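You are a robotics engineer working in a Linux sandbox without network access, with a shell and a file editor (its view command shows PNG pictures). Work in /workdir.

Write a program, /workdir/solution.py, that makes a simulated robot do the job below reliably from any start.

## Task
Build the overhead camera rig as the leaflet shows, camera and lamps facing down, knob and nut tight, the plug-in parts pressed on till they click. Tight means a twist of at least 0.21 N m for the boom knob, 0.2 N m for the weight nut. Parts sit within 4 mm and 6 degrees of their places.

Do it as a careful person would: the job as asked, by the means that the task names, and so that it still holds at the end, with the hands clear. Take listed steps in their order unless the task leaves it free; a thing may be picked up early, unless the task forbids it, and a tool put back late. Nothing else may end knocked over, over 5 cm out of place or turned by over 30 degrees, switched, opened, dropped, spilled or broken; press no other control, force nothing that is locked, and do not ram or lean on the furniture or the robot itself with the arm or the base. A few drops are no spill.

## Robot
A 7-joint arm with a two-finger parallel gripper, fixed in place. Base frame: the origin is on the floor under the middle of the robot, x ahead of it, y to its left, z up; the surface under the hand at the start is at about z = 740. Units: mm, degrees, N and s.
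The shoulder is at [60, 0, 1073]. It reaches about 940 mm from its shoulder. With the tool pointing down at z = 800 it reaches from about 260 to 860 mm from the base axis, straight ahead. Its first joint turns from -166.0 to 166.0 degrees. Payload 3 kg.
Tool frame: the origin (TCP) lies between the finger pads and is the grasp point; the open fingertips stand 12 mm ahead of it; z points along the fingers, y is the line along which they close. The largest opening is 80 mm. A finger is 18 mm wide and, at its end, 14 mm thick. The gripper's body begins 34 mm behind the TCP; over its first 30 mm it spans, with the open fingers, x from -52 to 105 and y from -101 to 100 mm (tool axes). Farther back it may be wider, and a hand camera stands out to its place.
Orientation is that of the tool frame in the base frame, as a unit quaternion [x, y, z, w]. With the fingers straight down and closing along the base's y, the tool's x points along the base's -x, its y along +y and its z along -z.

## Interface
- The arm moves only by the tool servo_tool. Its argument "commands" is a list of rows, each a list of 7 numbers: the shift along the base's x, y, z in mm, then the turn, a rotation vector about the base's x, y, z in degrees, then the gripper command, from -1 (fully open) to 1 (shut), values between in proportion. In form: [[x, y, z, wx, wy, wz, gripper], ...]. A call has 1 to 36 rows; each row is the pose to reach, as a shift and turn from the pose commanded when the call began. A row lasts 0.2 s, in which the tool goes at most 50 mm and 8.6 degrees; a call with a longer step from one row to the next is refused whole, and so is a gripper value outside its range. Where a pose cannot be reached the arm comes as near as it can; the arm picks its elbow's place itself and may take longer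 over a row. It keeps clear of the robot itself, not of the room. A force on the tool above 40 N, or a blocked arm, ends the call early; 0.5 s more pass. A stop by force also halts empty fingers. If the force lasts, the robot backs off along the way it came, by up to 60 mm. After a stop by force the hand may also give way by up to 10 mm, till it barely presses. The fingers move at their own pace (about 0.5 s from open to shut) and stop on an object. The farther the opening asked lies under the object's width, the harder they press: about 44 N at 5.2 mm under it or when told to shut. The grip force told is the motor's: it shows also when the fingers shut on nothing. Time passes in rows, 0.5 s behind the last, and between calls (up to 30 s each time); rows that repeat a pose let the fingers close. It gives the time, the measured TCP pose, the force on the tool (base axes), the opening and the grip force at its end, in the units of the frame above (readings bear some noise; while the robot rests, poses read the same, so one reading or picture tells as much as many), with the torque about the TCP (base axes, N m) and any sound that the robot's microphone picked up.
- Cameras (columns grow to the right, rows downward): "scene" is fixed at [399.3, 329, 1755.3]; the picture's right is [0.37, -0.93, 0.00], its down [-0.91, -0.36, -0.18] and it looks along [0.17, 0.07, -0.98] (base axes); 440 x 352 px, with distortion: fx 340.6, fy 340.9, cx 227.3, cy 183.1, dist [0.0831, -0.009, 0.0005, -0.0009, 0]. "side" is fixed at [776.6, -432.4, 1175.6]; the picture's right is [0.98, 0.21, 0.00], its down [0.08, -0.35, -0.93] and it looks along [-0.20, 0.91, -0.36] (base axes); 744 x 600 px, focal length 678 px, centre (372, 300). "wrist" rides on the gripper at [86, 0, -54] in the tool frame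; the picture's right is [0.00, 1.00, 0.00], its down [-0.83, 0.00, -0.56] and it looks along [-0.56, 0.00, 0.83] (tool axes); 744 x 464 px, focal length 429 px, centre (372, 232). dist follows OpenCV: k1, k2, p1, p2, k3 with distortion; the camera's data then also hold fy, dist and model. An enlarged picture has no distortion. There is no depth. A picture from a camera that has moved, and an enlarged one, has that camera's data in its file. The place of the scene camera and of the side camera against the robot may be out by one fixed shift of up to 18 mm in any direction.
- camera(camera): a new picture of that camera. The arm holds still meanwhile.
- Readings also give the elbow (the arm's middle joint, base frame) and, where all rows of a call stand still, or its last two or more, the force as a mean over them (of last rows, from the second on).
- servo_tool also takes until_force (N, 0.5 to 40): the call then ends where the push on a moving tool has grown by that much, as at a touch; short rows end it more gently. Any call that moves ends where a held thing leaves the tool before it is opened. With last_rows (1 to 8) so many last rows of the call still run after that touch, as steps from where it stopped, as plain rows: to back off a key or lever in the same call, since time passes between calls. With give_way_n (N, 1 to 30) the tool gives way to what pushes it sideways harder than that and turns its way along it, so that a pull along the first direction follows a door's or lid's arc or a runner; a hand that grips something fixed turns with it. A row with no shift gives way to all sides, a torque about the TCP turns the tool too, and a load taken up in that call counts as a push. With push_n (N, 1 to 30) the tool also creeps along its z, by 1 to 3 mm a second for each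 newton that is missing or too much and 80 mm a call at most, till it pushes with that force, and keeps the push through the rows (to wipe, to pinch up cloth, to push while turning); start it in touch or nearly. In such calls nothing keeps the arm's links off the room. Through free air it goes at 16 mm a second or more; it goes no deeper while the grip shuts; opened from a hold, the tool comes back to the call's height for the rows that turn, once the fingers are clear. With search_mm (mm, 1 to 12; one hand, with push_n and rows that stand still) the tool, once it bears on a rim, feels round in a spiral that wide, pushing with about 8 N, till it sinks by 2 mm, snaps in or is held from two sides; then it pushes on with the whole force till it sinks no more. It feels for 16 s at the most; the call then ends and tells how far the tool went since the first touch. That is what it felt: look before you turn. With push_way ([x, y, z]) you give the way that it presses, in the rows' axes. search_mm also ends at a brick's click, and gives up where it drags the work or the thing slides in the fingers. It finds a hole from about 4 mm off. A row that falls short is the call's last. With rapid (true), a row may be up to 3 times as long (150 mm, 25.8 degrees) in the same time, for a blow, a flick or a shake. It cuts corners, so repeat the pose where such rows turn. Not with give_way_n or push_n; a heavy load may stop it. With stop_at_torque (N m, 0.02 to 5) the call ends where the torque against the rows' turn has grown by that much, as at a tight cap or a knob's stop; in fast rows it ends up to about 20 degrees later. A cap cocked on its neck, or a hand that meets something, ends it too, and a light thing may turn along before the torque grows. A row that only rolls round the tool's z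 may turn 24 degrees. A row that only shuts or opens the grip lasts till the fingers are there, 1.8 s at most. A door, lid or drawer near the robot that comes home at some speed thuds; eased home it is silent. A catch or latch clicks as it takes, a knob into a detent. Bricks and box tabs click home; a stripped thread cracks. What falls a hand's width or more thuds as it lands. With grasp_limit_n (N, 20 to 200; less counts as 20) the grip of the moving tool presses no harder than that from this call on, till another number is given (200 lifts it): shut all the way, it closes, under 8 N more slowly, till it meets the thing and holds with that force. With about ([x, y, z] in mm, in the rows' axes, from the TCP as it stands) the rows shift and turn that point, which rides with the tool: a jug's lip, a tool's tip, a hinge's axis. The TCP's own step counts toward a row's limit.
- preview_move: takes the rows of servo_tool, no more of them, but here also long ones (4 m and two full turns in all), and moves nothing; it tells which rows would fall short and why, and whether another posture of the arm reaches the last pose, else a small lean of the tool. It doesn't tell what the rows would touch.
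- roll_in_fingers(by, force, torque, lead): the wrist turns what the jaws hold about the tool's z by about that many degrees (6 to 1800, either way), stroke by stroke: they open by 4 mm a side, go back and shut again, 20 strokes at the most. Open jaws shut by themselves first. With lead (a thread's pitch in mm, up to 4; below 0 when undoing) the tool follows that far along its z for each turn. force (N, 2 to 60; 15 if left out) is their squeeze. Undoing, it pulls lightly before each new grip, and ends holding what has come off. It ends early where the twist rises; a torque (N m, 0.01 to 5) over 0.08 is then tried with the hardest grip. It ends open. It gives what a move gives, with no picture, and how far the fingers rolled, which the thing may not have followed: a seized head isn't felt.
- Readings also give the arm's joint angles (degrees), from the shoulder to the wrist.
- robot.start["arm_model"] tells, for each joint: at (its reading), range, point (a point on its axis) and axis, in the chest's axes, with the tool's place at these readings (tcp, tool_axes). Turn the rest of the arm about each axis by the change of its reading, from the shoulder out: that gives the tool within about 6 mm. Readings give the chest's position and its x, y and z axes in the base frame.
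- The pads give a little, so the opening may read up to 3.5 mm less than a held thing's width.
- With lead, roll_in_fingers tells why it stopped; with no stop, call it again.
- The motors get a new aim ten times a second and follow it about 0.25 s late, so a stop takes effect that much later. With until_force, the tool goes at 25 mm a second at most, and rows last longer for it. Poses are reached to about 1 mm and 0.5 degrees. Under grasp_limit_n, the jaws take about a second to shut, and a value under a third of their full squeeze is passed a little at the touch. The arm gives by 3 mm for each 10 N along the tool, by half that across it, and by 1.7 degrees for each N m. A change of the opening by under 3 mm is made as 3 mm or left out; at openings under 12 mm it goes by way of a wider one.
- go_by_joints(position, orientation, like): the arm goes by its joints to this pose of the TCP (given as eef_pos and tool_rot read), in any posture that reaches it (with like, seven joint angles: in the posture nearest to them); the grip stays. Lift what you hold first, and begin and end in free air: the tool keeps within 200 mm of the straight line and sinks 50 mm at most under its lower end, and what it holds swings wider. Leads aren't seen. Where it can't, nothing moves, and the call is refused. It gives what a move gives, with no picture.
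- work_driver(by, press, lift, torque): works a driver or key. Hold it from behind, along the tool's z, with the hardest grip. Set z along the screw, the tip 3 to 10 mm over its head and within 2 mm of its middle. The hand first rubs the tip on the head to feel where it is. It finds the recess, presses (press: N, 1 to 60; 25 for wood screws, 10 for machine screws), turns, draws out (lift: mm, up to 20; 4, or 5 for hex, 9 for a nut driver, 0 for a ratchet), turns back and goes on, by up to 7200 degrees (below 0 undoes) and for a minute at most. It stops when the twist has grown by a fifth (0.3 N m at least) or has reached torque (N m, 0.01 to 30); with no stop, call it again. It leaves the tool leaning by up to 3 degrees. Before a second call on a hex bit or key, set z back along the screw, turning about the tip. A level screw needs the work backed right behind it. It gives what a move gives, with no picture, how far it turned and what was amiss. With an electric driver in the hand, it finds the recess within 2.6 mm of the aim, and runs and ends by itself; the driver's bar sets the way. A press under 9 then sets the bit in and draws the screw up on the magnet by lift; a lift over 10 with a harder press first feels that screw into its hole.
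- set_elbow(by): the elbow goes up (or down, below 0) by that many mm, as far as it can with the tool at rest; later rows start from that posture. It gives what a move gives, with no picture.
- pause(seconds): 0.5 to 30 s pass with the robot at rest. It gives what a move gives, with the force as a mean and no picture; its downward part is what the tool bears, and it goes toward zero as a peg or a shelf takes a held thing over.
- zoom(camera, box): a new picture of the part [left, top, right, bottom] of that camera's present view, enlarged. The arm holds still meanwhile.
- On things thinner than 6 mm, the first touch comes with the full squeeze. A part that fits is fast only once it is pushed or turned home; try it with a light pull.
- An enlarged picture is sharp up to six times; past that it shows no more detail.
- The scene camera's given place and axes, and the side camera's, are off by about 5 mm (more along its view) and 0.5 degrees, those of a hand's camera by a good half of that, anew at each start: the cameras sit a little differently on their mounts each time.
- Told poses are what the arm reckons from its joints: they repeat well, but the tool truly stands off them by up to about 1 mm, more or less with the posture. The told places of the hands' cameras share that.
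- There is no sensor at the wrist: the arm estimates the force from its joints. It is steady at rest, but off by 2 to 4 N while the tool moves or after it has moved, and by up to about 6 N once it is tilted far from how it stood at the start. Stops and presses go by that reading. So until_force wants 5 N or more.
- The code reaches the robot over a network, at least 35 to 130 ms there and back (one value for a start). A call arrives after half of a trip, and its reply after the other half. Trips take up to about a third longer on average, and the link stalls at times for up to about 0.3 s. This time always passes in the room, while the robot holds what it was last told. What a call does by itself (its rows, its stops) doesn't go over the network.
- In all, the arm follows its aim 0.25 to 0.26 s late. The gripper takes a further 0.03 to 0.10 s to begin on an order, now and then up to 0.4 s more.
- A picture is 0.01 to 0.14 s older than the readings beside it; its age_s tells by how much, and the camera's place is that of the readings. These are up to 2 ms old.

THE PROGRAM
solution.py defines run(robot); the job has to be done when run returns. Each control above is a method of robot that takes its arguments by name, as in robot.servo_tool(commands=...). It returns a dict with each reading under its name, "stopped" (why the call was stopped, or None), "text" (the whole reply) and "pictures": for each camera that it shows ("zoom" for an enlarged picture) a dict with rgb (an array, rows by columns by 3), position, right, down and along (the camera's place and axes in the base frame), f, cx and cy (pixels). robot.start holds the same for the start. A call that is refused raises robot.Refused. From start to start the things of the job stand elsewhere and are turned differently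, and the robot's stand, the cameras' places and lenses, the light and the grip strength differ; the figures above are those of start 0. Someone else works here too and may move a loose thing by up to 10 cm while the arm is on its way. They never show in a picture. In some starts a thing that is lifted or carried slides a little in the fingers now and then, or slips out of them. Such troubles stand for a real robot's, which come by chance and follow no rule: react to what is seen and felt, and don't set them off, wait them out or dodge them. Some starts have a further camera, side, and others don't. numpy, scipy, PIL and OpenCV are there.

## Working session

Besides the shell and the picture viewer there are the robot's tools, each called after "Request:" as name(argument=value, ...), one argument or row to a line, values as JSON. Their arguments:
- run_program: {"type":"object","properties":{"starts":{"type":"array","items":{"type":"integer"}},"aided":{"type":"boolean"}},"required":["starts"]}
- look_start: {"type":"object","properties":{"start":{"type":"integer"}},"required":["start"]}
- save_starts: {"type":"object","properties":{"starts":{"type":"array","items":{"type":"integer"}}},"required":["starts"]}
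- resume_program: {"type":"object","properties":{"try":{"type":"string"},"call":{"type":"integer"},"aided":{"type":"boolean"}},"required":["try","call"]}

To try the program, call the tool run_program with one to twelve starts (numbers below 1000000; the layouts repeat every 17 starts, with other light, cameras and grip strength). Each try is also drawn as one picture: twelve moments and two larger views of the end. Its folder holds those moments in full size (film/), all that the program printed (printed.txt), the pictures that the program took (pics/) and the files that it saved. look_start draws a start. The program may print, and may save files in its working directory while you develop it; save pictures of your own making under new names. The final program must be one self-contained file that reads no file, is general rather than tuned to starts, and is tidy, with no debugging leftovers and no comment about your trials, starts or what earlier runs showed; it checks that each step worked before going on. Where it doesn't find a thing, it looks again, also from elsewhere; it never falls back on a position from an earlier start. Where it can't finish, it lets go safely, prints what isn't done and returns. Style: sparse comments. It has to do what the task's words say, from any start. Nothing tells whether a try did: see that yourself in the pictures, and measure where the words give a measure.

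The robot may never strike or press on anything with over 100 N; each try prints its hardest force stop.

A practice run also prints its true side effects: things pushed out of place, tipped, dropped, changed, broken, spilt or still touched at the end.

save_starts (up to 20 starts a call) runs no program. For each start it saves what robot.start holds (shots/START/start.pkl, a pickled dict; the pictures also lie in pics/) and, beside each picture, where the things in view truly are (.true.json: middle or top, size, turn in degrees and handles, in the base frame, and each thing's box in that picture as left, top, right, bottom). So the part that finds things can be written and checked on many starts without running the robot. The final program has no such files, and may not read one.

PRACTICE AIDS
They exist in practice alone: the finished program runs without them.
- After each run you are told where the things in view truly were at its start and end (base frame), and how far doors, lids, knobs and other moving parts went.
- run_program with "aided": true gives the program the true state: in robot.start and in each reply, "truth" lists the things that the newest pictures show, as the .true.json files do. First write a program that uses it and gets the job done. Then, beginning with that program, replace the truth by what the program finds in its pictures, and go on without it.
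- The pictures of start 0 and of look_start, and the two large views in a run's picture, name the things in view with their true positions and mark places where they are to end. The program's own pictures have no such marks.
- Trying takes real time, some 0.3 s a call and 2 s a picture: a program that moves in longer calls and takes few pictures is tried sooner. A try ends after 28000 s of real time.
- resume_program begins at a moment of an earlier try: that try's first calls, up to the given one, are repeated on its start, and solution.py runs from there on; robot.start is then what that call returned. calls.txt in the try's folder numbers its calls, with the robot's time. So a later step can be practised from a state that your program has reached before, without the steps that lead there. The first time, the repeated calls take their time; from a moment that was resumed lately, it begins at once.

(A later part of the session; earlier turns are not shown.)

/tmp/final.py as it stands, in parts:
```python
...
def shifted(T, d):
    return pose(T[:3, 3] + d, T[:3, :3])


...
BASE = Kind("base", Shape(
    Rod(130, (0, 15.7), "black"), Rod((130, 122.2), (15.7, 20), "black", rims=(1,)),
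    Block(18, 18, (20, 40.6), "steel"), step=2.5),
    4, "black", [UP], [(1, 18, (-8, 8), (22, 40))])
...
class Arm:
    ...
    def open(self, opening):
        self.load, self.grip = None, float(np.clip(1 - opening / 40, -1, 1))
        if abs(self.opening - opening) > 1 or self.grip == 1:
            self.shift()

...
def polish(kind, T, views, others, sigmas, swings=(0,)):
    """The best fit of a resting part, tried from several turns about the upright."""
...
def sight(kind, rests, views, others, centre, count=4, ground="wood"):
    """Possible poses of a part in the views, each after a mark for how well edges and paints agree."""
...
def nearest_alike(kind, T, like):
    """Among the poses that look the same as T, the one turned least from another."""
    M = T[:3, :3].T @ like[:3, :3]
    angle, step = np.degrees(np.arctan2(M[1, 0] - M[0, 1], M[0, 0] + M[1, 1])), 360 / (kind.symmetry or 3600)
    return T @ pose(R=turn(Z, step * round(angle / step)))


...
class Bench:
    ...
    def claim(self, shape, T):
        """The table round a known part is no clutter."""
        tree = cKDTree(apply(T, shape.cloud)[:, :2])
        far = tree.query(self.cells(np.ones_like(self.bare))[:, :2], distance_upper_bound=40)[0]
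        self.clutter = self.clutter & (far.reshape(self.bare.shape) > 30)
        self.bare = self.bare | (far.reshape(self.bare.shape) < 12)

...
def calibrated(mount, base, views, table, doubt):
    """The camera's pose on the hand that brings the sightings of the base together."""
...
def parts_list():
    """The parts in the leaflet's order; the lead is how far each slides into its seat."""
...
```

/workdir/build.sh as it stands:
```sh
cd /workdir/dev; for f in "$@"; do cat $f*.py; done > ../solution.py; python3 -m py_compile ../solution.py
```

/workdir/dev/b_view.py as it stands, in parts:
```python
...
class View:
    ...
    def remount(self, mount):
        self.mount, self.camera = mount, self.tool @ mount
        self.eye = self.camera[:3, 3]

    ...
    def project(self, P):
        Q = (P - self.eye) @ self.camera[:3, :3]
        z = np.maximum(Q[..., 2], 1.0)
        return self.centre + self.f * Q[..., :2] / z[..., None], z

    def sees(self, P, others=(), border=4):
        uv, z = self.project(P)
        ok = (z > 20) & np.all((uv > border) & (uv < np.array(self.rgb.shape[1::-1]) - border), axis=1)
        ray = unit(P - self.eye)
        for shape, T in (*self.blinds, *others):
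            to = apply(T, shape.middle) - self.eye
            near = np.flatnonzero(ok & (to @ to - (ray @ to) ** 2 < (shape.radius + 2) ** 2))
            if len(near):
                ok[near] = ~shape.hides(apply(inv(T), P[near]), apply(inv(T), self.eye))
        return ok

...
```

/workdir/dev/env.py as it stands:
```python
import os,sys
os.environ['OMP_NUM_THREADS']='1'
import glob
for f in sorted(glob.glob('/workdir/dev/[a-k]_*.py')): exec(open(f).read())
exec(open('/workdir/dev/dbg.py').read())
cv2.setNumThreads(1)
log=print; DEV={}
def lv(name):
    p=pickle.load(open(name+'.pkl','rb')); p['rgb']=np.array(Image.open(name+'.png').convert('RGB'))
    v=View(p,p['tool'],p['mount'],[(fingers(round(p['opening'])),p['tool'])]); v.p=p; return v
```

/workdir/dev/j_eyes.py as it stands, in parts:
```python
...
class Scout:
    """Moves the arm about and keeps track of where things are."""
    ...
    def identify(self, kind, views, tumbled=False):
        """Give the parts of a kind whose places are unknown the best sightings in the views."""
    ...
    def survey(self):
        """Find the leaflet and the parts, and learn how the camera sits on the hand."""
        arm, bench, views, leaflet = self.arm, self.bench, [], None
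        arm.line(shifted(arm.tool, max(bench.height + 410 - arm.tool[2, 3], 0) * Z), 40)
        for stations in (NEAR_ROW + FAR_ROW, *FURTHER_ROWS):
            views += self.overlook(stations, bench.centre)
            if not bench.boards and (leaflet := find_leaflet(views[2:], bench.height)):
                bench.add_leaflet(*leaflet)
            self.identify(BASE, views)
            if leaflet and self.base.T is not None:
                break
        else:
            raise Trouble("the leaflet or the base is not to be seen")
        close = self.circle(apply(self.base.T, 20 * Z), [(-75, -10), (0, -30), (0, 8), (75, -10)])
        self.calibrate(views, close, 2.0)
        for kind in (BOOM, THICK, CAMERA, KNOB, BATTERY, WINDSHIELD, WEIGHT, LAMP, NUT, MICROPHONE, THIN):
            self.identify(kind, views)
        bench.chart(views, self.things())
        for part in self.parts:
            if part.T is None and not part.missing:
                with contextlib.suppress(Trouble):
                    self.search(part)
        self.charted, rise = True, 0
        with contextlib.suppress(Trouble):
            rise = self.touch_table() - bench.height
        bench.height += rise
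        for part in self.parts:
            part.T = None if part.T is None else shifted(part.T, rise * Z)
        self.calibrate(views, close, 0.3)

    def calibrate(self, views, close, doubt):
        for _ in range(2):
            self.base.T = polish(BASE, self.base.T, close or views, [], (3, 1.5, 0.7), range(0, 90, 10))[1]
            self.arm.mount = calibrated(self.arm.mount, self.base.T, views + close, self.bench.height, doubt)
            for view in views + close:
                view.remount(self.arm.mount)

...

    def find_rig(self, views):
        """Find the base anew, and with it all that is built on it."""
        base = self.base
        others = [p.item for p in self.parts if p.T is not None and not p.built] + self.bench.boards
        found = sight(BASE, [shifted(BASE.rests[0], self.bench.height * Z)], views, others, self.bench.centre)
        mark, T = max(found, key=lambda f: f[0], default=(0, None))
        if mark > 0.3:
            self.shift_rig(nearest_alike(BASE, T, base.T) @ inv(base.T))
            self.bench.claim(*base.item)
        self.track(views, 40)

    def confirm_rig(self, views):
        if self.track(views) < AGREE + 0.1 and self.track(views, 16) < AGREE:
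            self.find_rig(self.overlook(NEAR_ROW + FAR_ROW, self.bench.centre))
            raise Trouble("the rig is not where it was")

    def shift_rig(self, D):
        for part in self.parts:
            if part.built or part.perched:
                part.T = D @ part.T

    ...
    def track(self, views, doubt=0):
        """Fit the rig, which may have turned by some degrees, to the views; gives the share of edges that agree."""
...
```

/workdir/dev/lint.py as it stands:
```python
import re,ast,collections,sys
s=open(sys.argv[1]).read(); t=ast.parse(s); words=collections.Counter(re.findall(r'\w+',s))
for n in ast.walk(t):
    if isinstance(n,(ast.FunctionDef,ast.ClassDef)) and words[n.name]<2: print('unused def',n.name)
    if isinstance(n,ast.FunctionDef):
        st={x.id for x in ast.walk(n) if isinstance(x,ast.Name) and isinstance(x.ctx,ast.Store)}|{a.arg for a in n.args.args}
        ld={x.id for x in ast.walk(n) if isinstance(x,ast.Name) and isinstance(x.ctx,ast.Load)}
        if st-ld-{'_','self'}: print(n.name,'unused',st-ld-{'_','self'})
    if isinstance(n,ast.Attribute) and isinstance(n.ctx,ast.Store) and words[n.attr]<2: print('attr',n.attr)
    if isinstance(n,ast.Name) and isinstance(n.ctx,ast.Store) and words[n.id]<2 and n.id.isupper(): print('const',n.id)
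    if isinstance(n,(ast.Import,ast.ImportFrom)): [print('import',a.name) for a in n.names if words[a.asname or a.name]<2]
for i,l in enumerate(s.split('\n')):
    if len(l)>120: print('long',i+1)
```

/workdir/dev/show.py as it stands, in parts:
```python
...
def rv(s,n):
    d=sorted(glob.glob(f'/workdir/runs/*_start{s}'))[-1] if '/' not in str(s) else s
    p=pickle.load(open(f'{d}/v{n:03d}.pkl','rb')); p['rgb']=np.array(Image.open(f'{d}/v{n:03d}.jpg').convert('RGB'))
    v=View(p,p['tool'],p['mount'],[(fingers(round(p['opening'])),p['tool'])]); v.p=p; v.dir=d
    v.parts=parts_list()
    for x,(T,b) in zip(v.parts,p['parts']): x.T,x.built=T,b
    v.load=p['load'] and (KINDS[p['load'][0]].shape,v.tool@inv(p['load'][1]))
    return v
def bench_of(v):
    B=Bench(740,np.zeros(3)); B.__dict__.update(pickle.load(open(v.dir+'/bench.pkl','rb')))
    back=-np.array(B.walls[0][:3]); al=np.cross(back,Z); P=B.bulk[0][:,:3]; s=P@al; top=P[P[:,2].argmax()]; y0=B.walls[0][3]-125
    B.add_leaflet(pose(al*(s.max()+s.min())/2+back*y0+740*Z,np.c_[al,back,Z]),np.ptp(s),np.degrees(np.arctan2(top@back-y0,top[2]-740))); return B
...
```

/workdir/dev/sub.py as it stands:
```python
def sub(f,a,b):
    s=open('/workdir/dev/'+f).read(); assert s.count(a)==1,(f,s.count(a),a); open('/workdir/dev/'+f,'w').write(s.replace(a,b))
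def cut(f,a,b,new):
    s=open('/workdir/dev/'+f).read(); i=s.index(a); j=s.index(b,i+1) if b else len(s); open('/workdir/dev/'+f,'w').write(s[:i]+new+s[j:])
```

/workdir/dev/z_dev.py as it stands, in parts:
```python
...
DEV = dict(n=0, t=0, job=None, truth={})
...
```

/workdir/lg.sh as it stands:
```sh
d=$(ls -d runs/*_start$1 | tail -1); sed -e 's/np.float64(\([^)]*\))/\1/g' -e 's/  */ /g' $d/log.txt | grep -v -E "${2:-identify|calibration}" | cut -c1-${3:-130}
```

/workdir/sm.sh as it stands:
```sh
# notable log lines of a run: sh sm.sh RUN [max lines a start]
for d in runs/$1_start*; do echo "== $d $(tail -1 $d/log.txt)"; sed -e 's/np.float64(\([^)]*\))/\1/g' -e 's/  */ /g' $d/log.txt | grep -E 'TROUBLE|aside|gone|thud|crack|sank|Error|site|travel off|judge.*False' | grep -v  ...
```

```bash
cd /workdir && grep -c felt runs/029_start*/log.txt | cut -d: -f2 | tr '\n' ' '; python3 - <<'E'
exec(open('/workdir/dev/sub.py').read())
cut('j_eyes.py','    def find_rig(','    def confirm_rig(','''    def sight_base(self, views):
        """The base's pose on the table, or None; with the camera's place in doubt it may seem higher or lower."""
        bench, others = self.bench, [p.item for p in self.parts[1:] if p.T is not None and not p.built]
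        rests = [shifted(BASE.rests[0], (bench.height + rise) * Z) for rise in (0, -6, 6)]
        found = sight(BASE, rests, views, others + bench.boards, bench.centre, 3)
        mark, T = max(found, key=lambda f: f[0], default=(0, None))
        log("identify base", sorted((round(float(m), 2) for m, T in found), reverse=True)[:5])  # DEV
        return shifted(T, (bench.height - T[2, 3]) * Z) if mark > 0.3 else None

    def find_rig(self, views):
        """Find the base anew, and with it all that is built on it."""
        if (T := self.sight_base(views)) is not None:
            self.shift_rig(nearest_alike(BASE, T, self.base.T) @ inv(self.base.T))
            self.bench.claim(*self.base.item)
        self.track(views, 40)

''')
sub('j_eyes.py','''            self.identify(BASE, views)
''','''            self.base.T = self.sight_base(views)
''')
sub('b_view.py','''        uv, z = self.project(P)
        n = self.project(P + 0.1 * N)[0] - uv''','''        uv = self.project(P)[0]
        n = self.project(P + 0.1 * N)[0] - uv''')
E
cat > /tmp/y.py <<'E'
import sys; sys.argv=[0]; __name__='x'; exec(open('/workdir/dev/show.py').read())
np.set_printoptions(precision=1,suppress=True)
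for s in (145,150,148,137):
    V=[rv(s,n) for n in range(1,6)]; J=Scout.__new__(Scout); J.bench=bench_of(V[0]); J.bench.height=740; J.parts=parts_list()
    T=J.sight_base(V); print(s,T[:3,3]); m=V[0].mount
    if s==145:
        V+=[rv(s,n) for n in range(6,12)]
        for _ in range(4):
            T=polish(BASE,T,V,[],(3,1.5,.7),range(0,90,10)); e=T[0]; T=T[1]; m=calibrated(m,T,V,740,2.); [v.remount(m) for v in V]; print(round(e,2),T[:3,3])
E
python3 /tmp/y.py
```

```text
4 2 2 3 0 0 0 4 0 0 3 2 identify base [0.46, 0.33, 0.27, 0.15, 0.15]
145 [866.6 -20.3 740. ]
calibration 6 [ 2.6 -1.1 -4.5  0.1 -0.  -0.1  3.2 -1.5 -2.6] 0.4502094072507366
0.28 [861.  -19.5 739.4]
calibration 5 [ 0.6 -0.4 -1.7 -0.  -0.1  0.   1.7 -0.7  0.3] 0.23102519972919872
0.49 [863.2 -20.7 737.8]
calibration 5 [ 0.2 -0.3 -0.9  0.  -0.   0.  -0.1 -0.7  1.3] 0.22003802577955214
0.59 [865.1 -21.2 737.6]
calibration 5 [ 0.1 -0.2 -0.5  0.  -0.   0.  -0.5 -0.6  1.2] 0.21041351051025145
0.6 [865.5 -21.7 738. ]
identify base [0.49, 0.41, 0.35, 0.13, 0.13]
150 [ 583.9 -215.7  740. ]
identify base [0.65, 0.57, 0.5, 0.23, 0.23]
148 [549.5 402.9 740. ]
identify base [0.59, 0.46, 0.31, 0.23, 0.22]
137 [647.5 524.5 740. ]
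```

```bash
cd /workdir && python3 - <<'E'
exec(open('/workdir/dev/sub.py').read())
sub('j_eyes.py','''    def calibrate(self, views, close, doubt):
        for _ in range(2):''','''    def calibrate(self, views, close, doubt):
        for _ in range(3):''')
E
sh build.sh a_ b_ c_ d_k e_ f_ g_ h_ i_ j_ k_ z_
```

```text
(no output)
```

Request:
run_program(
  starts=[145,154,155,157,159,160,161,162,163,165,167,168],
)

```text
start 145: the program ran to its end; ended at 1619 s after 866 calls; force stops 1, the hardest at 40 N; side effects: none; picture: runs/030_start145/film.png
truly, at the start (base frame, mm): rig base middle [861.0, -19.0, 761.0], turned 91.0 degrees; boom arm middle [848.0, -235.0, 768.0], turned -86.0 degrees; counterweight middle [649.0, 11.0, 745.0], turned -132.0 degrees; counterweight middle [672.0, -107.0, 745.0], turned -178.0 degrees; counterweight middle [541.0, 93.0, 745.0], turned -21.0 degrees; small camera middle [626.0, -204.0, 761.0], turned -98.0 degrees; puck lamp middle [656.0, 143.0, 755.0], turned 130.0 degrees; puck lamp middle [521.0, -187.0, 755.0], turned 13.0 degrees; thick pole middle [747.0, 132.0, 753.0], turned -93.0 degrees; thin pole middle [810.0, 82.0, 796.0], turned -100.0 degrees; boom knob middle [626.0, -443.0, 749.0], turned -34.0 degrees; weight nut middle [871.0, 146.0, 748.0], turned -90.0 degrees; camera battery middle [558.0, -320.0, 749.0], turned -78.0 degrees; plug-in microphone middle [738.0, -508.0, 750.0], turned 91.0 degrees; foam windshield middle [683.0, -305.0, 755.0], turned 43.0 degrees
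truly, at the end (base frame, mm): rig base middle [453.0, -513.0, 761.0], turned -166.0 degrees; boom arm middle [412.0, -523.0, 953.0], turned -167.0 degrees; counterweight middle [521.0, -497.0, 954.0], turned 92.0 degrees; counterweight middle [521.0, -497.0, 944.0], turned 92.0 degrees; counterweight middle [521.0, -497.0, 964.0], turned -69.0 degrees; small camera middle [321.0, -545.0, 938.0], turned 13.0 degrees; puck lamp middle [308.0, -484.0, 938.0], turned -127.0 degrees; puck lamp middle [337.0, -604.0, 938.0], turned -3.0 degrees; thick pole middle [453.0, -513.0, 813.0], turned -166.0 degrees; thin pole middle [453.0, -513.0, 902.0], turned 104.0 degrees; boom knob middle [453.0, -513.0, 954.0], turned -34.0 degrees; weight nut middle [521.0, -497.0, 978.0], turned 125.0 degrees; camera battery middle [321.0, -545.0, 965.0], turned -167.0 degrees; plug-in microphone middle [393.0, -528.0, 963.0], turned -92.0 degrees; foam windshield middle [393.0, -528.0, 984.0], turned 85.0 degrees
The rig is built.

start 154: the program ran to its end; ended at 1594 s after 839 calls; force stops 0; side effects: none; picture: runs/030_start154/film.png
truly, at the start (base frame, mm): rig base middle [646.0, 520.0, 761.0], turned 152.0 degrees; boom arm middle [822.0, 324.0, 768.0], turned -44.0 degrees; counterweight middle [432.0, 587.0, 745.0], turned -31.0 degrees; counterweight middle [448.0, 473.0, 745.0], turned -50.0 degrees; counterweight middle [374.0, 450.0, 745.0], turned -141.0 degrees; small camera middle [502.0, 247.0, 761.0], turned -83.0 degrees; puck lamp middle [382.0, 543.0, 755.0], turned -32.0 degrees; puck lamp middle [582.0, 647.0, 755.0], turned 13.0 degrees; thick pole middle [348.0, 351.0, 753.0], turned -34.0 degrees; thin pole middle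 [499.0, 565.0, 796.0], turned -51.0 degrees; boom knob middle [762.0, 174.0, 749.0], turned 107.0 degrees; weight nut middle [687.0, 184.0, 748.0], turned -127.0 degrees; camera battery middle [535.0, 333.0, 749.0], turned 133.0 degrees; plug-in microphone middle [659.0, 63.0, 750.0], turned -88.0 degrees; foam windshield middle [797.0, 131.0, 755.0], turned -125.0 degrees
truly, at the end (base frame, mm): rig base middle [719.0, -53.0, 761.0], turned 106.0 degrees; boom arm middle [708.0, -13.0, 953.0], turned 105.0 degrees; counterweight middle [738.0, -121.0, 964.0], turned 29.0 degrees; counterweight middle [738.0, -121.0, 944.0], turned 11.0 degrees; counterweight middle [738.0, -121.0, 954.0], turned 23.0 degrees; small camera middle [685.0, 76.0, 938.0], turned -75.0 degrees; puck lamp middle [624.0, 60.0, 938.0], turned 163.0 degrees; puck lamp middle [744.0, 93.0, 938.0], turned 133.0 degrees; thick pole middle [719.0, -53.0, 813.0], turned -74.0 degrees; thin pole middle [719.0, -53.0, 902.0], turned -164.0 degrees; boom knob middle [719.0, -53.0, 954.0], turned -105.0 degrees; weight nut middle [738.0, -121.0, 978.0], turned 45.0 degrees; camera battery middle [685.0, 76.0, 965.0], turned 105.0 degrees; plug-in microphone middle [703.0, 6.0, 963.0], turned -34.0 degrees; foam windshield middle [703.0, 6.0, 984.0], turned 145.0 degrees
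The rig is built.

start 155: the program ran to its end; ended at 1718 s after 789 calls; force stops 0; side effects: none; picture: runs/030_start155/film.png
truly, at the start (base frame, mm): rig base middle [638.0, -125.0, 761.0], turned -90.0 degrees; boom arm middle [758.0, -252.0, 768.0], turned -90.0 degrees; counterweight middle [622.0, -336.0, 745.0], turned 76.0 degrees; counterweight middle [702.0, -3.0, 745.0], turned 15.0 degrees; counterweight middle [783.0, 28.0, 745.0], turned -11.0 degrees; small camera middle [410.0, -385.0, 761.0], turned -18.0 degrees; puck lamp middle [605.0, -11.0, 755.0], turned 35.0 degrees; puck lamp middle [537.0, 163.0, 755.0], turned 64.0 degrees; thick pole middle [532.0, -73.0, 753.0], turned 83.0 degrees; thin pole middle [868.0, 106.0, 796.0], turned -92.0 degrees; boom knob middle [677.0, 110.0, 749.0], turned -116.0 degrees; weight nut middle [545.0, 57.0, 748.0], turned 34.0 degrees; camera battery middle [804.0, -81.0, 749.0], turned 124.0 degrees; plug-in microphone middle [561.0, -270.0, 750.0], turned 14.0 degrees; foam windshield middle [514.0, -409.0, 755.0], turned 153.0 degrees
truly, at the end (base frame, mm): rig base middle [628.0, -184.0, 761.0], turned -94.0 degrees; boom arm middle [586.0, -181.0, 953.0], turned 176.0 degrees; counterweight middle [698.0, -189.0, 944.0], turned 132.0 degrees; counterweight middle [698.0, -190.0, 954.0], turned -71.0 degrees; counterweight middle [697.0, -190.0, 964.0], turned -154.0 degrees; small camera middle [494.0, -174.0, 938.0], turned -4.0 degrees; puck lamp middle [489.0, -236.0, 938.0], turned 0.0 degrees; puck lamp middle [499.0, -112.0, 938.0], turned 165.0 degrees; thick pole middle [628.0, -184.0, 813.0], turned -94.0 degrees; thin pole middle [628.0,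 -184.0, 902.0], turned 86.0 degrees; boom knob middle [628.0, -184.0, 954.0], turned -58.0 degrees; weight nut middle [698.0, -190.0, 978.0], turned 90.0 degrees; camera battery middle [494.0, -174.0, 965.0], turned 176.0 degrees; plug-in microphone middle [566.0, -179.0, 963.0], turned -123.0 degrees; foam windshield middle [566.0, -179.0, 984.0], turned -173.0 degrees
The rig is built.

start 157: the program ran to its end; ended at 1741 s after 858 calls; force stops 0; side effects: none; picture: runs/030_start157/film.png
truly, at the start (base frame, mm): rig base middle [626.0, -128.0, 761.0], turned -91.0 degrees; boom arm middle [766.0, -260.0, 768.0], turned -91.0 degrees; counterweight middle [462.0, -72.0, 745.0], turned 123.0 degrees; counterweight middle [454.0, 23.0, 745.0], turned -17.0 degrees; counterweight middle [610.0, 7.0, 745.0], turned -135.0 degrees; small camera middle [670.0, -476.0, 761.0], turned 96.0 degrees; puck lamp middle [536.0, 62.0, 755.0], turned -100.0 degrees; puck lamp middle [699.0, 125.0, 755.0], turned -5.0 degrees; thick pole middle [415.0, 126.0, 753.0], turned -44.0 degrees; thin pole middle [619.0, 130.0, 796.0], turned -63.0 degrees; boom knob middle [493.0, -142.0, 749.0], turned 93.0 degrees; weight nut middle [777.0, -50.0, 748.0], turned -4.0 degrees; camera battery middle [589.0, -246.0, 749.0], turned 80.0 degrees; plug-in microphone middle [558.0, -392.0, 750.0], turned 135.0 degrees; foam windshield middle [834.0, -425.0, 755.0], turned -26.0 degrees; corn cob round middle [596.0, -577.0, 759.0], turned -90.0 degrees
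truly, at the end (base frame, mm): rig base middle [627.0, -128.0, 761.0], turned -91.0 degrees; boom arm middle [585.0, -127.0, 953.0], turned 179.0 degrees; counterweight middle [697.0, -130.0, 954.0], turned 42.0 degrees; counterweight middle [697.0, -130.0, 964.0], turned -175.0 degrees; counterweight middle [697.0, -129.0, 944.0], turned 52.0 degrees; small camera middle [492.0, -125.0, 938.0], turned 179.0 degrees; puck lamp middle [490.0, -186.0, 938.0], turned -131.0 degrees; puck lamp middle [493.0, -62.0, 938.0], turned -67.0 degrees; thick pole middle [627.0, -128.0, 813.0], turned -91.0 degrees; thin pole middle [627.0, -128.0, 902.0], turned -91.0 degrees; boom knob middle [627.0, -128.0, 954.0], turned -161.0 degrees; weight nut middle [697.0, -129.0, 978.0], turned 166.0 degrees; camera battery middle [492.0, -125.0, 965.0], turned 179.0 degrees; plug-in microphone middle [565.0, -126.0, 963.0], turned -91.0 degrees; foam windshield middle [565.0, -126.0, 984.0], turned -124.0 degrees
The rig is built.

start 159: the program ran to its end; ended at 1404 s after 733 calls; force stops 0; side effects: none; picture: runs/030_start159/film.png
truly, at the start (base frame, mm): rig base middle [638.0, -175.0, 761.0], turned -90.0 degrees; boom arm middle [776.0, -327.0, 768.0], turned -89.0 degrees; counterweight middle [762.0, 12.0, 745.0], turned -77.0 degrees; counterweight middle [464.0, 142.0, 745.0], turned -161.0 degrees; counterweight middle [687.0, 67.0, 745.0], turned -158.0 degrees; small camera middle [656.0, -13.0, 761.0], turned -43.0 degrees; puck lamp middle [470.0, -17.0, 755.0], turned -12.0 degrees; puck lamp middle [582.0, 42.0, 755.0], turned 4.0 degrees; thick pole middle [400.0, -126.0, 753.0], turned -4.0 degrees; thin pole middle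 [745.0, 102.0, 796.0], turned -78.0 degrees; boom knob middle [634.0, -463.0, 749.0], turned 46.0 degrees; weight nut middle [539.0, -120.0, 748.0], turned 143.0 degrees; camera battery middle [454.0, -258.0, 749.0], turned -169.0 degrees; plug-in microphone middle [537.0, -392.0, 750.0], turned 128.0 degrees; foam windshield middle [649.0, -553.0, 755.0], turned 5.0 degrees
truly, at the end (base frame, mm): rig base middle [640.0, -173.0, 761.0], turned -98.0 degrees; boom arm middle [682.0, -179.0, 953.0], turned -8.0 degrees; counterweight middle [571.0, -164.0, 944.0], turned -114.0 degrees; counterweight middle [570.0, -163.0, 964.0], turned 70.0 degrees; counterweight middle [570.0, -163.0, 954.0], turned 74.0 degrees; small camera middle [773.0, -191.0, 938.0], turned -8.0 degrees; puck lamp middle [765.0, -253.0, 938.0], turned -50.0 degrees; puck lamp middle [782.0, -130.0, 938.0], turned 146.0 degrees; thick pole middle [640.0, -173.0, 813.0], turned -98.0 degrees; thin pole middle [641.0, -173.0, 902.0], turned 172.0 degrees; boom knob middle [641.0, -173.0, 954.0], turned 73.0 degrees; weight nut middle [571.0, -164.0, 978.0], turned -170.0 degrees; camera battery middle [773.0, -191.0, 965.0], turned 173.0 degrees; plug-in microphone middle [702.0, -181.0, 963.0], turned -93.0 degrees; foam windshield middle [702.0, -181.0, 984.0], turned 45.0 degrees
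The rig is built.

start 160: the program ran to its end; ended at 1635 s after 824 calls; force stops 0; side effects: none; picture: runs/030_start160/film.png
truly, at the start (base frame, mm): rig base middle [588.0, 286.0, 761.0], turned 51.0 degrees; boom arm middle [810.0, 354.0, 768.0], turned -47.0 degrees; counterweight middle [418.0, 192.0, 745.0], turned 39.0 degrees; counterweight middle [483.0, 384.0, 745.0], turned 114.0 degrees; counterweight middle [671.0, 472.0, 745.0], turned 4.0 degrees; small camera middle [845.0, 37.0, 761.0], turned -11.0 degrees; puck lamp middle [417.0, 558.0, 755.0], turned -48.0 degrees; puck lamp middle [394.0, 490.0, 755.0], turned -163.0 degrees; thick pole middle [583.0, 539.0, 753.0], turned -164.0 degrees; thin pole middle [474.0, 587.0, 796.0], turned -76.0 degrees; boom knob middle [926.0, 167.0, 749.0], turned 86.0 degrees; weight nut middle [324.0, 358.0, 748.0], turned -71.0 degrees; camera battery middle [800.0, 162.0, 749.0], turned -172.0 degrees; plug-in microphone middle [607.0, 111.0, 750.0], turned -90.0 degrees; foam windshield middle [647.0, 194.0, 755.0], turned -68.0 degrees
truly, at the end (base frame, mm): rig base middle [588.0, 286.0, 761.0], turned 51.0 degrees; boom arm middle [561.0, 254.0, 953.0], turned -130.0 degrees; counterweight middle [633.0, 340.0, 954.0], turned 118.0 degrees; counterweight middle [633.0, 340.0, 944.0], turned 179.0 degrees; counterweight middle [633.0, 340.0, 964.0], turned -37.0 degrees; small camera middle [502.0, 181.0, 938.0], turned -130.0 degrees; puck lamp middle [454.0, 221.0, 938.0], turned -117.0 degrees; puck lamp middle [549.0, 143.0, 938.0], turned -129.0 degrees; thick pole middle [588.0, 286.0, 813.0], turned -39.0 degrees; thin pole middle [588.0, 286.0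, 902.0], turned -40.0 degrees; boom knob middle [588.0, 286.0, 954.0], turned 35.0 degrees; weight nut middle [633.0, 340.0, 978.0], turned 13.0 degrees; camera battery middle [502.0, 181.0, 965.0], turned -130.0 degrees; plug-in microphone middle [548.0, 238.0, 963.0], turned -101.0 degrees; foam windshield middle [548.0, 238.0, 984.0], turned -49.0 degrees
The rig is built.

start 161: the program ran to its end; ended at 1634 s after 884 calls; force stops 0; side effects: none; picture: runs/030_start161/film.png
truly, at the start (base frame, mm): rig base middle [292.0, -610.0, 761.0], turned -135.0 degrees; boom arm middle [297.0, -801.0, 768.0], turned -134.0 degrees; counterweight middle [415.0, -490.0, 745.0], turned -156.0 degrees; counterweight middle [503.0, -648.0, 745.0], turned -9.0 degrees; counterweight middle [250.0, -417.0, 745.0], turned -41.0 degrees; small camera middle [90.0, -652.0, 761.0], turned 148.0 degrees; puck lamp middle [531.0, -424.0, 755.0], turned 161.0 degrees; puck lamp middle [524.0, -556.0, 755.0], turned 19.0 degrees; thick pole middle [473.0, -703.0, 753.0], turned -152.0 degrees; thin pole middle [593.0, -469.0, 796.0], turned -105.0 degrees; boom knob middle [149.0, -715.0, 749.0], turned -127.0 degrees; weight nut middle [632.0, -576.0, 748.0], turned -29.0 degrees; camera battery middle [92.0, -780.0, 749.0], turned -145.0 degrees; plug-in microphone middle [219.0, -686.0, 750.0], turned -28.0 degrees; foam windshield middle [-9.0, -753.0, 755.0], turned 117.0 degrees
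truly, at the end (base frame, mm): rig base middle [287.0, -609.0, 761.0], turned -138.0 degrees; boom arm middle [315.0, -641.0, 953.0], turned -49.0 degrees; counterweight middle [242.0, -556.0, 944.0], turned -173.0 degrees; counterweight middle [242.0, -556.0, 964.0], turned -44.0 degrees; counterweight middle [242.0, -556.0, 954.0], turned -90.0 degrees; small camera middle [375.0, -710.0, 938.0], turned 131.0 degrees; puck lamp middle [329.0, -752.0, 938.0], turned -84.0 degrees; puck lamp middle [423.0, -670.0, 938.0], turned -16.0 degrees; thick pole middle [287.0, -609.0, 813.0], turned 41.0 degrees; thin pole middle [287.0, -609.0, 902.0], turned -139.0 degrees; boom knob middle [287.0, -609.0, 954.0], turned -7.0 degrees; weight nut middle [241.0, -556.0, 978.0], turned 90.0 degrees; camera battery middle [375.0, -710.0, 965.0], turned 131.0 degrees; plug-in microphone middle [328.0, -656.0, 963.0], turned -151.0 degrees; foam windshield middle [328.0, -656.0, 984.0], turned -172.0 degrees
The rig is built.

start 162: the program ran to its end; ended at 1564 s after 822 calls; force stops 0; side effects: none; picture: runs/030_start162/film.png
truly, at the start (base frame, mm): rig base middle [861.0, -19.0, 761.0], turned 91.0 degrees; boom arm middle [848.0, -234.0, 768.0], turned -86.0 degrees; counterweight middle [649.0, 11.0, 745.0], turned -132.0 degrees; counterweight middle [672.0, -106.0, 745.0], turned -178.0 degrees; counterweight middle [541.0, 93.0, 745.0], turned -21.0 degrees; small camera middle [626.0, -204.0, 761.0], turned -98.0 degrees; puck lamp middle [655.0, 144.0, 755.0], turned 130.0 degrees; puck lamp middle [521.0, -187.0, 755.0], turned 13.0 degrees; thick pole middle [747.0, 133.0, 753.0], turned -93.0 degrees; thin pole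 middle [810.0, 82.0, 796.0], turned -100.0 degrees; boom knob middle [626.0, -442.0, 749.0], turned -34.0 degrees; weight nut middle [871.0, 147.0, 748.0], turned -90.0 degrees; camera battery middle [558.0, -320.0, 749.0], turned -78.0 degrees; plug-in microphone middle [738.0, -508.0, 750.0], turned 92.0 degrees; foam windshield middle [683.0, -305.0, 755.0], turned 43.0 degrees
truly, at the end (base frame, mm): rig base middle [445.0, -500.0, 761.0], turned 178.0 degrees; boom arm middle [404.0, -498.0, 953.0], turned 177.0 degrees; counterweight middle [516.0, -504.0, 954.0], turned -133.0 degrees; counterweight middle [515.0, -504.0, 944.0], turned -138.0 degrees; counterweight middle [516.0, -504.0, 964.0], turned 13.0 degrees; small camera middle [310.0, -493.0, 938.0], turned -3.0 degrees; puck lamp middle [314.0, -431.0, 938.0], turned 142.0 degrees; puck lamp middle [307.0, -555.0, 938.0], turned 29.0 degrees; thick pole middle [445.0, -500.0, 813.0], turned -92.0 degrees; thin pole middle [445.0, -500.0, 902.0], turned 88.0 degrees; boom knob middle [445.0, -500.0, 954.0], turned 128.0 degrees; weight nut middle [515.0, -504.0, 978.0], turned 166.0 degrees; camera battery middle [310.0, -493.0, 965.0], turned -3.0 degrees; plug-in microphone middle [384.0, -497.0, 963.0], turned -98.0 degrees; foam windshield middle [384.0, -497.0, 984.0], turned 138.0 degrees
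The rig is built.

start 163: the program ran to its end; ended at 1877 s after 999 calls; force stops 0; side effects: none; picture: runs/030_start163/film.png
truly, at the start (base frame, mm): rig base middle [648.0, -225.0, 761.0], turned -93.0 degrees; boom arm middle [612.0, -396.0, 768.0], turned 178.0 degrees; counterweight middle [635.0, 35.0, 745.0], turned 35.0 degrees; counterweight middle [618.0, -49.0, 745.0], turned 162.0 degrees; counterweight middle [829.0, -366.0, 745.0], turned 8.0 degrees; small camera middle [532.0, -101.0, 761.0], turned -4.0 degrees; puck lamp middle [778.0, 64.0, 755.0], turned 2.0 degrees; puck lamp middle [790.0, -139.0, 755.0], turned -42.0 degrees; thick pole middle [719.0, -61.0, 753.0], turned 171.0 degrees; thin pole middle [833.0, -19.0, 796.0], turned -67.0 degrees; boom knob middle [700.0, -568.0, 749.0], turned 141.0 degrees; weight nut middle [540.0, -5.0, 748.0], turned 138.0 degrees; camera battery middle [517.0, -165.0, 749.0], turned 37.0 degrees; plug-in microphone middle [775.0, -443.0, 750.0], turned 45.0 degrees; foam windshield middle [567.0, -522.0, 755.0], turned -4.0 degrees
truly, at the end (base frame, mm): rig base middle [645.0, -225.0, 761.0], turned -89.0 degrees; boom arm middle [646.0, -267.0, 953.0], turned -90.0 degrees; counterweight middle [645.0, -155.0, 954.0], turned 140.0 degrees; counterweight middle [645.0, -155.0, 944.0], turned 132.0 degrees; counterweight middle [645.0, -155.0, 964.0], turned -158.0 degrees; small camera middle [646.0, -361.0, 938.0], turned -89.0 degrees; puck lamp middle [584.0, -360.0, 938.0], turned -118.0 degrees; puck lamp middle [709.0, -360.0, 938.0], turned 63.0 degrees; thick pole middle [645.0, -225.0, 813.0], turned -89.0 degrees; thin pole middle [645.0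, -226.0, 902.0], turned -179.0 degrees; boom knob middle [645.0, -226.0, 954.0], turned 97.0 degrees; weight nut middle [645.0, -155.0, 978.0], turned -67.0 degrees; camera battery middle [646.0, -361.0, 965.0], turned 91.0 degrees; plug-in microphone middle [646.0, -287.0, 963.0], turned 83.0 degrees; foam windshield middle [646.0, -287.0, 984.0], turned 85.0 degrees
The rig is built.

start 165: the program ran to its end; ended at 1445 s after 736 calls; force stops 0; side effects: none; picture: runs/030_start165/film.png
truly, at the start (base frame, mm): rig base middle [545.0, 402.0, 761.0], turned -42.0 degrees; boom arm middle [717.0, 449.0, 768.0], turned -48.0 degrees; counterweight middle [397.0, 354.0, 745.0], turned 98.0 degrees; counterweight middle [485.0, 235.0, 745.0], turned 22.0 degrees; counterweight middle [589.0, 249.0, 745.0], turned 17.0 degrees; small camera middle [726.0, 123.0, 761.0], turned 164.0 degrees; puck lamp middle [377.0, 611.0, 755.0], turned -160.0 degrees; puck lamp middle [433.0, 792.0, 755.0], turned -70.0 degrees; thick pole middle [522.0, 666.0, 753.0], turned 46.0 degrees; thin pole middle [369.0, 693.0, 796.0], turned -35.0 degrees; boom knob middle [614.0, 603.0, 749.0], turned 98.0 degrees; weight nut middle [650.0, 279.0, 748.0], turned -79.0 degrees; camera battery middle [498.0, 548.0, 749.0], turned 134.0 degrees; plug-in microphone middle [396.0, 194.0, 750.0], turned 13.0 degrees; foam windshield middle [629.0, 202.0, 755.0], turned 176.0 degrees
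truly, at the end (base frame, mm): rig base middle [545.0, 402.0, 761.0], turned -42.0 degrees; boom arm middle [574.0, 432.0, 953.0], turned 47.0 degrees; counterweight middle [498.0, 350.0, 944.0], turned 147.0 degrees; counterweight middle [498.0, 350.0, 964.0], turned 174.0 degrees; counterweight middle [498.0, 350.0, 954.0], turned -55.0 degrees; small camera middle [636.0, 500.0, 938.0], turned -132.0 degrees; puck lamp middle [591.0, 543.0, 938.0], turned -7.0 degrees; puck lamp middle [682.0, 458.0, 938.0], turned -8.0 degrees; thick pole middle [545.0, 402.0, 813.0], turned -42.0 degrees; thin pole middle [545.0, 402.0, 902.0], turned 48.0 degrees; boom knob middle [545.0, 402.0, 954.0], turned -50.0 degrees; weight nut middle [498.0, 350.0, 978.0], turned 79.0 degrees; camera battery middle [636.0, 500.0, 965.0], turned -133.0 degrees; plug-in microphone middle [587.0, 447.0, 963.0], turned -41.0 degrees; foam windshield middle [587.0, 447.0, 984.0], turned 138.0 degrees
The rig is built.

start 167: the program ran to its end; ended at 1531 s after 768 calls; force stops 0; side effects: none; picture: runs/030_start167/film.png
truly, at the start (base frame, mm): rig base middle [577.0, -210.0, 761.0], turned -13.0 degrees; boom arm middle [758.0, -302.0, 768.0], turned -90.0 degrees; counterweight middle [788.0, -110.0, 745.0], turned 155.0 degrees; counterweight middle [440.0, 68.0, 745.0], turned 30.0 degrees; counterweight middle [425.0, -67.0, 745.0], turned 165.0 degrees; small camera middle [538.0, -71.0, 761.0], turned 13.0 degrees; puck lamp middle [696.0, -111.0, 755.0], turned 5.0 degrees; puck lamp middle [583.0, 36.0, 755.0], turned 71.0 degrees; thick pole middle [853.0, 104.0, 753.0], turned 140.0 degrees; thin pole middle [652.0, 60.0, 796.0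], turned -128.0 degrees; boom knob middle [638.0, -498.0, 749.0], turned -38.0 degrees; weight nut middle [826.0, -31.0, 748.0], turned -7.0 degrees; camera battery middle [479.0, -413.0, 749.0], turned 47.0 degrees; plug-in microphone middle [559.0, -418.0, 750.0], turned 163.0 degrees; foam windshield middle [809.0, -466.0, 755.0], turned 105.0 degrees
truly, at the end (base frame, mm): rig base middle [576.0, -210.0, 761.0], turned -13.0 degrees; boom arm middle [616.0, -220.0, 953.0], turned -14.0 degrees; counterweight middle [507.0, -193.0, 954.0], turned -88.0 degrees; counterweight middle [507.0, -194.0, 964.0], turned 83.0 degrees; counterweight middle [507.0, -194.0, 944.0], turned -28.0 degrees; small camera middle [706.0, -241.0, 938.0], turned -14.0 degrees; puck lamp middle [721.0, -181.0, 938.0], turned 125.0 degrees; puck lamp middle [692.0, -302.0, 938.0], turned -3.0 degrees; thick pole middle [576.0, -210.0, 813.0], turned -13.0 degrees; thin pole middle [576.0, -210.0, 902.0], turned -13.0 degrees; boom knob middle [576.0, -210.0, 954.0], turned 57.0 degrees; weight nut middle [508.0, -194.0, 978.0], turned 43.0 degrees; camera battery middle [706.0, -241.0, 965.0], turned -13.0 degrees; plug-in microphone middle [636.0, -225.0, 963.0], turned -98.0 degrees; foam windshield middle [636.0, -225.0, 984.0], turned -40.0 degrees
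The rig is built.

start 168: the program ran to its end; ended at 1734 s after 915 calls; force stops 0; side effects: none; picture: runs/030_start168/film.png
truly, at the start (base frame, mm): rig base middle [638.0, -75.0, 761.0], turned -90.0 degrees; boom arm middle [758.0, -202.0, 768.0], turned -90.0 degrees; counterweight middle [566.0, 40.0, 745.0], turned 58.0 degrees; counterweight middle [490.0, 60.0, 745.0], turned -79.0 degrees; counterweight middle [790.0, 51.0, 745.0], turned -165.0 degrees; small camera middle [452.0, -163.0, 761.0], turned -74.0 degrees; puck lamp middle [604.0, 132.0, 755.0], turned -33.0 degrees; puck lamp middle [738.0, 148.0, 755.0], turned -34.0 degrees; thick pole middle [702.0, 24.0, 753.0], turned 131.0 degrees; thin pole middle [687.0, 249.0, 796.0], turned -92.0 degrees; boom knob middle [690.0, -420.0, 749.0], turned 9.0 degrees; weight nut middle [533.0, -145.0, 748.0], turned 105.0 degrees; camera battery middle [476.0, -31.0, 749.0], turned 53.0 degrees; plug-in microphone middle [586.0, -257.0, 750.0], turned -34.0 degrees; foam windshield middle [792.0, -360.0, 755.0], turned -7.0 degrees
truly, at the end (base frame, mm): rig base middle [637.0, -75.0, 761.0], turned -89.0 degrees; boom arm middle [679.0, -75.0, 953.0], turned 0.0 degrees; counterweight middle [567.0, -76.0, 964.0], turned -42.0 degrees; counterweight middle [568.0, -76.0, 954.0], turned -170.0 degrees; counterweight middle [567.0, -76.0, 944.0], turned 76.0 degrees; small camera middle [772.0, -76.0, 938.0], turned -180.0 degrees; puck lamp middle [773.0, -138.0, 938.0], turned 107.0 degrees; puck lamp middle [772.0, -14.0, 938.0], turned 116.0 degrees; thick pole middle [637.0, -75.0, 813.0], turned -89.0 degrees; thin pole middle [637.0, -75.0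, 902.0], turned 1.0 degrees; boom knob middle [638.0, -75.0, 954.0], turned -113.0 degrees; weight nut middle [567.0, -75.0, 978.0], turned 160.0 degrees; camera battery middle [772.0, -76.0, 965.0], turned -180.0 degrees; plug-in microphone middle [699.0, -75.0, 963.0], turned -89.0 degrees; foam windshield middle [699.0, -75.0, 984.0], turned 23.0 degrees
The rig is built.
```

```bash
cd /workdir && sh lg.sh 145 | grep -E "TROUBLE|reply|stop" | head -30; sh sm.sh 030 | head -60
```

```text
52|8 table 740.7 [-0.4 -0.1 2.2] stopped in row 12: the force on the tool changed by as much as was asked; the commanded pose now 
135|14 TROUBLE the base is not where it was [846. -22. 835.] 32.4 0.1
264|31 reply None snap
325|41 reply None snap
490|61 TROUBLE the boom knob does not go in [ 451. -517. 984.] 31.3 35.7
687|65 reply the twist at the wrist rose to the torque asked for None
1182|110 reply the twist at the wrist rose to the torque asked for None
1299|130 reply None snap
1529|163 reply None snap
1589|173 reply None snap
== runs/030_start145 1619|180 END cpu 160
53|8 site 14.3 [ 451.5 -516.1 740.7] [-1. -0.3 0. ] 643.0606132105238 []
53|8 aside thin pole [531.5 -56.1 740.7] 1 [0.0, 0.0]
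127|13 aside base [ 451.5 -516.1 740.7] 1 [1.1, 0.6]
135|14 TROUBLE the base is not where it was [846. -22. 835.] 32.4 0.1
158|19 aside base [ 451.5 -516.1 740.7] 1 [1.6, 0.6]
490|61 TROUBLE the boom knob does not go in [ 451. -517. 984.] 31.3 35.7
894|98 aside weight nut [651.5 3.9 740.7] 1 [2.8, 2.5]
== runs/030_start154 1594|179 END cpu 157
31|6 travel off [1.7 0.3] [ 41.9 28.8 -0.2 101.5 0.2 41.8 -0.4] [ 42.7 28.7 -1.1 101.5 0.8 41.8 -0.5
59|8 site 14.6 [721.4 -50.4 740.2] [-0.3 1. 0. ] 575.9076113891589 ['microphone']
59|8 aside base [721.4 -50.4 740.2] 1 [0.3, 0.0]
141|13 aside microphone [620.8 235.9 750.1] 0 [1.7, 1.7]
162|16 TROUBLE the microphone slipped out of the fingers [660. 73. 775.] 0.0 31.9
197|22 aside microphone [620.8 235.9 750.1] 0 [1.6, 1.2]
447|57 aside boom knob [421.4 349.6 740.2] 1 [2.5, 2.2]
480|59 TROUBLE the fingers missed the boom knob [762. 176. 756.] 47.5 0.0
483|59 aside boom knob [421.4 349.6 740.2] 1 [2.5, 2.2]
== runs/030_start155 1717|174 END cpu 137
65|9 site 8.4 [ 638.4 -125.9 740.5] [-1. 0. 0.] 0.0 []
147|20 TROUBLE the rig is not where it was [ 516. -250. 1206.] 27.0 44.0
412|54 TROUBLE the boom knob does not go in [ 627. -186. 989.] 31.2 43.7
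450|61 judge boom knob 0.87 0.84 [-0. 0.4 7.7] 0.6 False
1198|102 judge weight nut 0.82 0.86 [-0. -0.2 -0.2] 1.0 False
1482|135 travel off [1.6 0.3] [ 15.6 18.2 3.1 136.6 -2.7 25.3 -143.9] [ 17.2 18.2 1.4 136.5 -1. 25.3
1544|145 aside microphone [ 392.9 -497.6 750.1] 0 [3.4, 0.4]
== runs/030_start157 1740|185 END cpu 144
59|9 site 11.8 [ 626.9 -127.2 740.3] [-1. 0. 0.] 0.0 ['boom knob', 'windshield']
59|9 aside boom knob [ 404.5 -392.4 740.2] 1 [0.4, 0.4]
126|14 aside windshield [ 364.5 -512.4 740.2] 1 [8.7, 2.8]
1176|103 TROUBLE the camera slipped out of the fingers [ 665. -362. 910.] 0.0 30.1
1206|108 aside camera [ 398.3 -392.4 769.2] 0 [3.5, 5.4]
== runs/030_start159 1404|161 END cpu 96
60|9 site 8.0 [ 637.2 -174.4 740.4] [ 1. -0. 0.] 0.0 []
723|82 aside weight nut [ 409.1 -387.5 740.4] 1 [2.6, 2.5]
1237|131 travel off [1.5 0.4] [-16.7 38.5 -8.3 76.3 5.5 65.3 72.7] [-21.6 38. -1.7 76.8 1.3 65. 74.5
== runs/030_start160 1634|174 END cpu 158
67|9 site 18.6 [588.9 285.3 740. ] [-0.6 -0.8 -0. ] 0.0 ['boom', 'boom knob']
167|14 aside boom [625.9 -28.3 740.2] 1 [1.9, 1.5]
236|19 aside boom knob [702.3 50.7 740.2] 1 [8.6, 4.8]
301|24 travel off [2. 0.2] [52.1 47.4 -5.8 90.7 -7.7 29.4 38.4] [53.2 47.5 -7.2 90.7 -5.5 29.5 37. ]
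1433|145 TROUBLE the microphone is not where it was [608. 66. 800.] 34.6 0.0
== runs/030_start161 1634|182 END cpu 149
62|9 site 22.2 [ 293.3 -609.6 740.3] [ 0.7 -0.7 -0. ] 0.0 ['thick pole', 'boom']
62|9 aside counterweight [ 377.4 -356.7 740.3] 1 [2.7, 2.0]
183|19 aside thick pole [ 89.4 -479.2 753.8] 0 [2.0, 2.0]
235|24 aside boom [ -42.6 -554.7 740.3] 1 [6.0, 2.3]
914|99 aside weight nut [ 397.4 -396.7 740.3] 1 [2.5, 2.5]
1434|154 aside microphone [ -4. -607.1 750.1] 0 [5.2, 4.6]
== runs/030_start162 1564|167 END cpu 141
65|8 site 14.3 [ 445.3 -500.1 740.4] [-1. 0. 0.] 636.3214072677785 []
65|8 aside thin pole [545.3 -60.1 740.4] 1 [0.0, 0.0]
141|13 aside base [ 445.3 -500.1 740.4] 1 [0.9, 0.6]
829|88 aside weight nut [645.3 -0.1 740.4] 1 [2.7, 2.5]
== runs/030_start163 1877|206 END cpu 177
60|9 site 13.1 [ 648.4 -224.8 740.3] [-0.1 -1. 0. ] 0.0 ['boom knob', 'counterweight', 'microphone']
60|9 aside boom knob [ 397.1 -504. 740.4] 1 [3.9, 3.4]
144|14 aside counterweight [ 377.1 -364. 740.4] 1 [3.6, 3.1]
201|19 aside microphone [ 415.3 -267.7 750.2] 0 [4.8, 0.4]
223|22 TROUBLE the microphone slipped out of the fingers [ 719. -406. 852.] 0.0 26.7
```

```bash
cd /workdir && cat final.sh && sh final.sh && python3 dev/lint.py solution.py; wc -l solution.py; grep -nE "log\(|DEV|open\(|pickle|imwrite" solution.py | head
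```

```text
cd /workdir/dev; cat a_*.py b_*.py c_*.py d_k*.py e_*.py f_*.py g_*.py h_*.py i_*.py j_*.py k_*.py | grep -v '# DEV$' > ${1:-../solution.py}; python3 -m py_compile ${1:-../solution.py}
unused def run
outline unused {'eye', 'step'}
2225 solution.py
225:        self.tone = cv2.GaussianBlur(np.log(self.rgb.astype(np.float32) + 25), (0, 0), 1.0)
242:        r, g, b = np.log(cv2.GaussianBlur(self.rgb.astype(np.float32), (0, 0), 0.8) + 8).transpose(2, 0, 1)
705:    def open(self, opening):
1393:            self.arm.open(0)
1673:        arm.open(stance.opening)
1684:        arm.open(stance.load.width - SQUASH if part.kind.soft else 0)
1686:            arm.open(stance.opening)
1726:        arm.open(stance.opening)
1799:        arm.open(arm.opening + 14)
1879:        arm.open(0)
```

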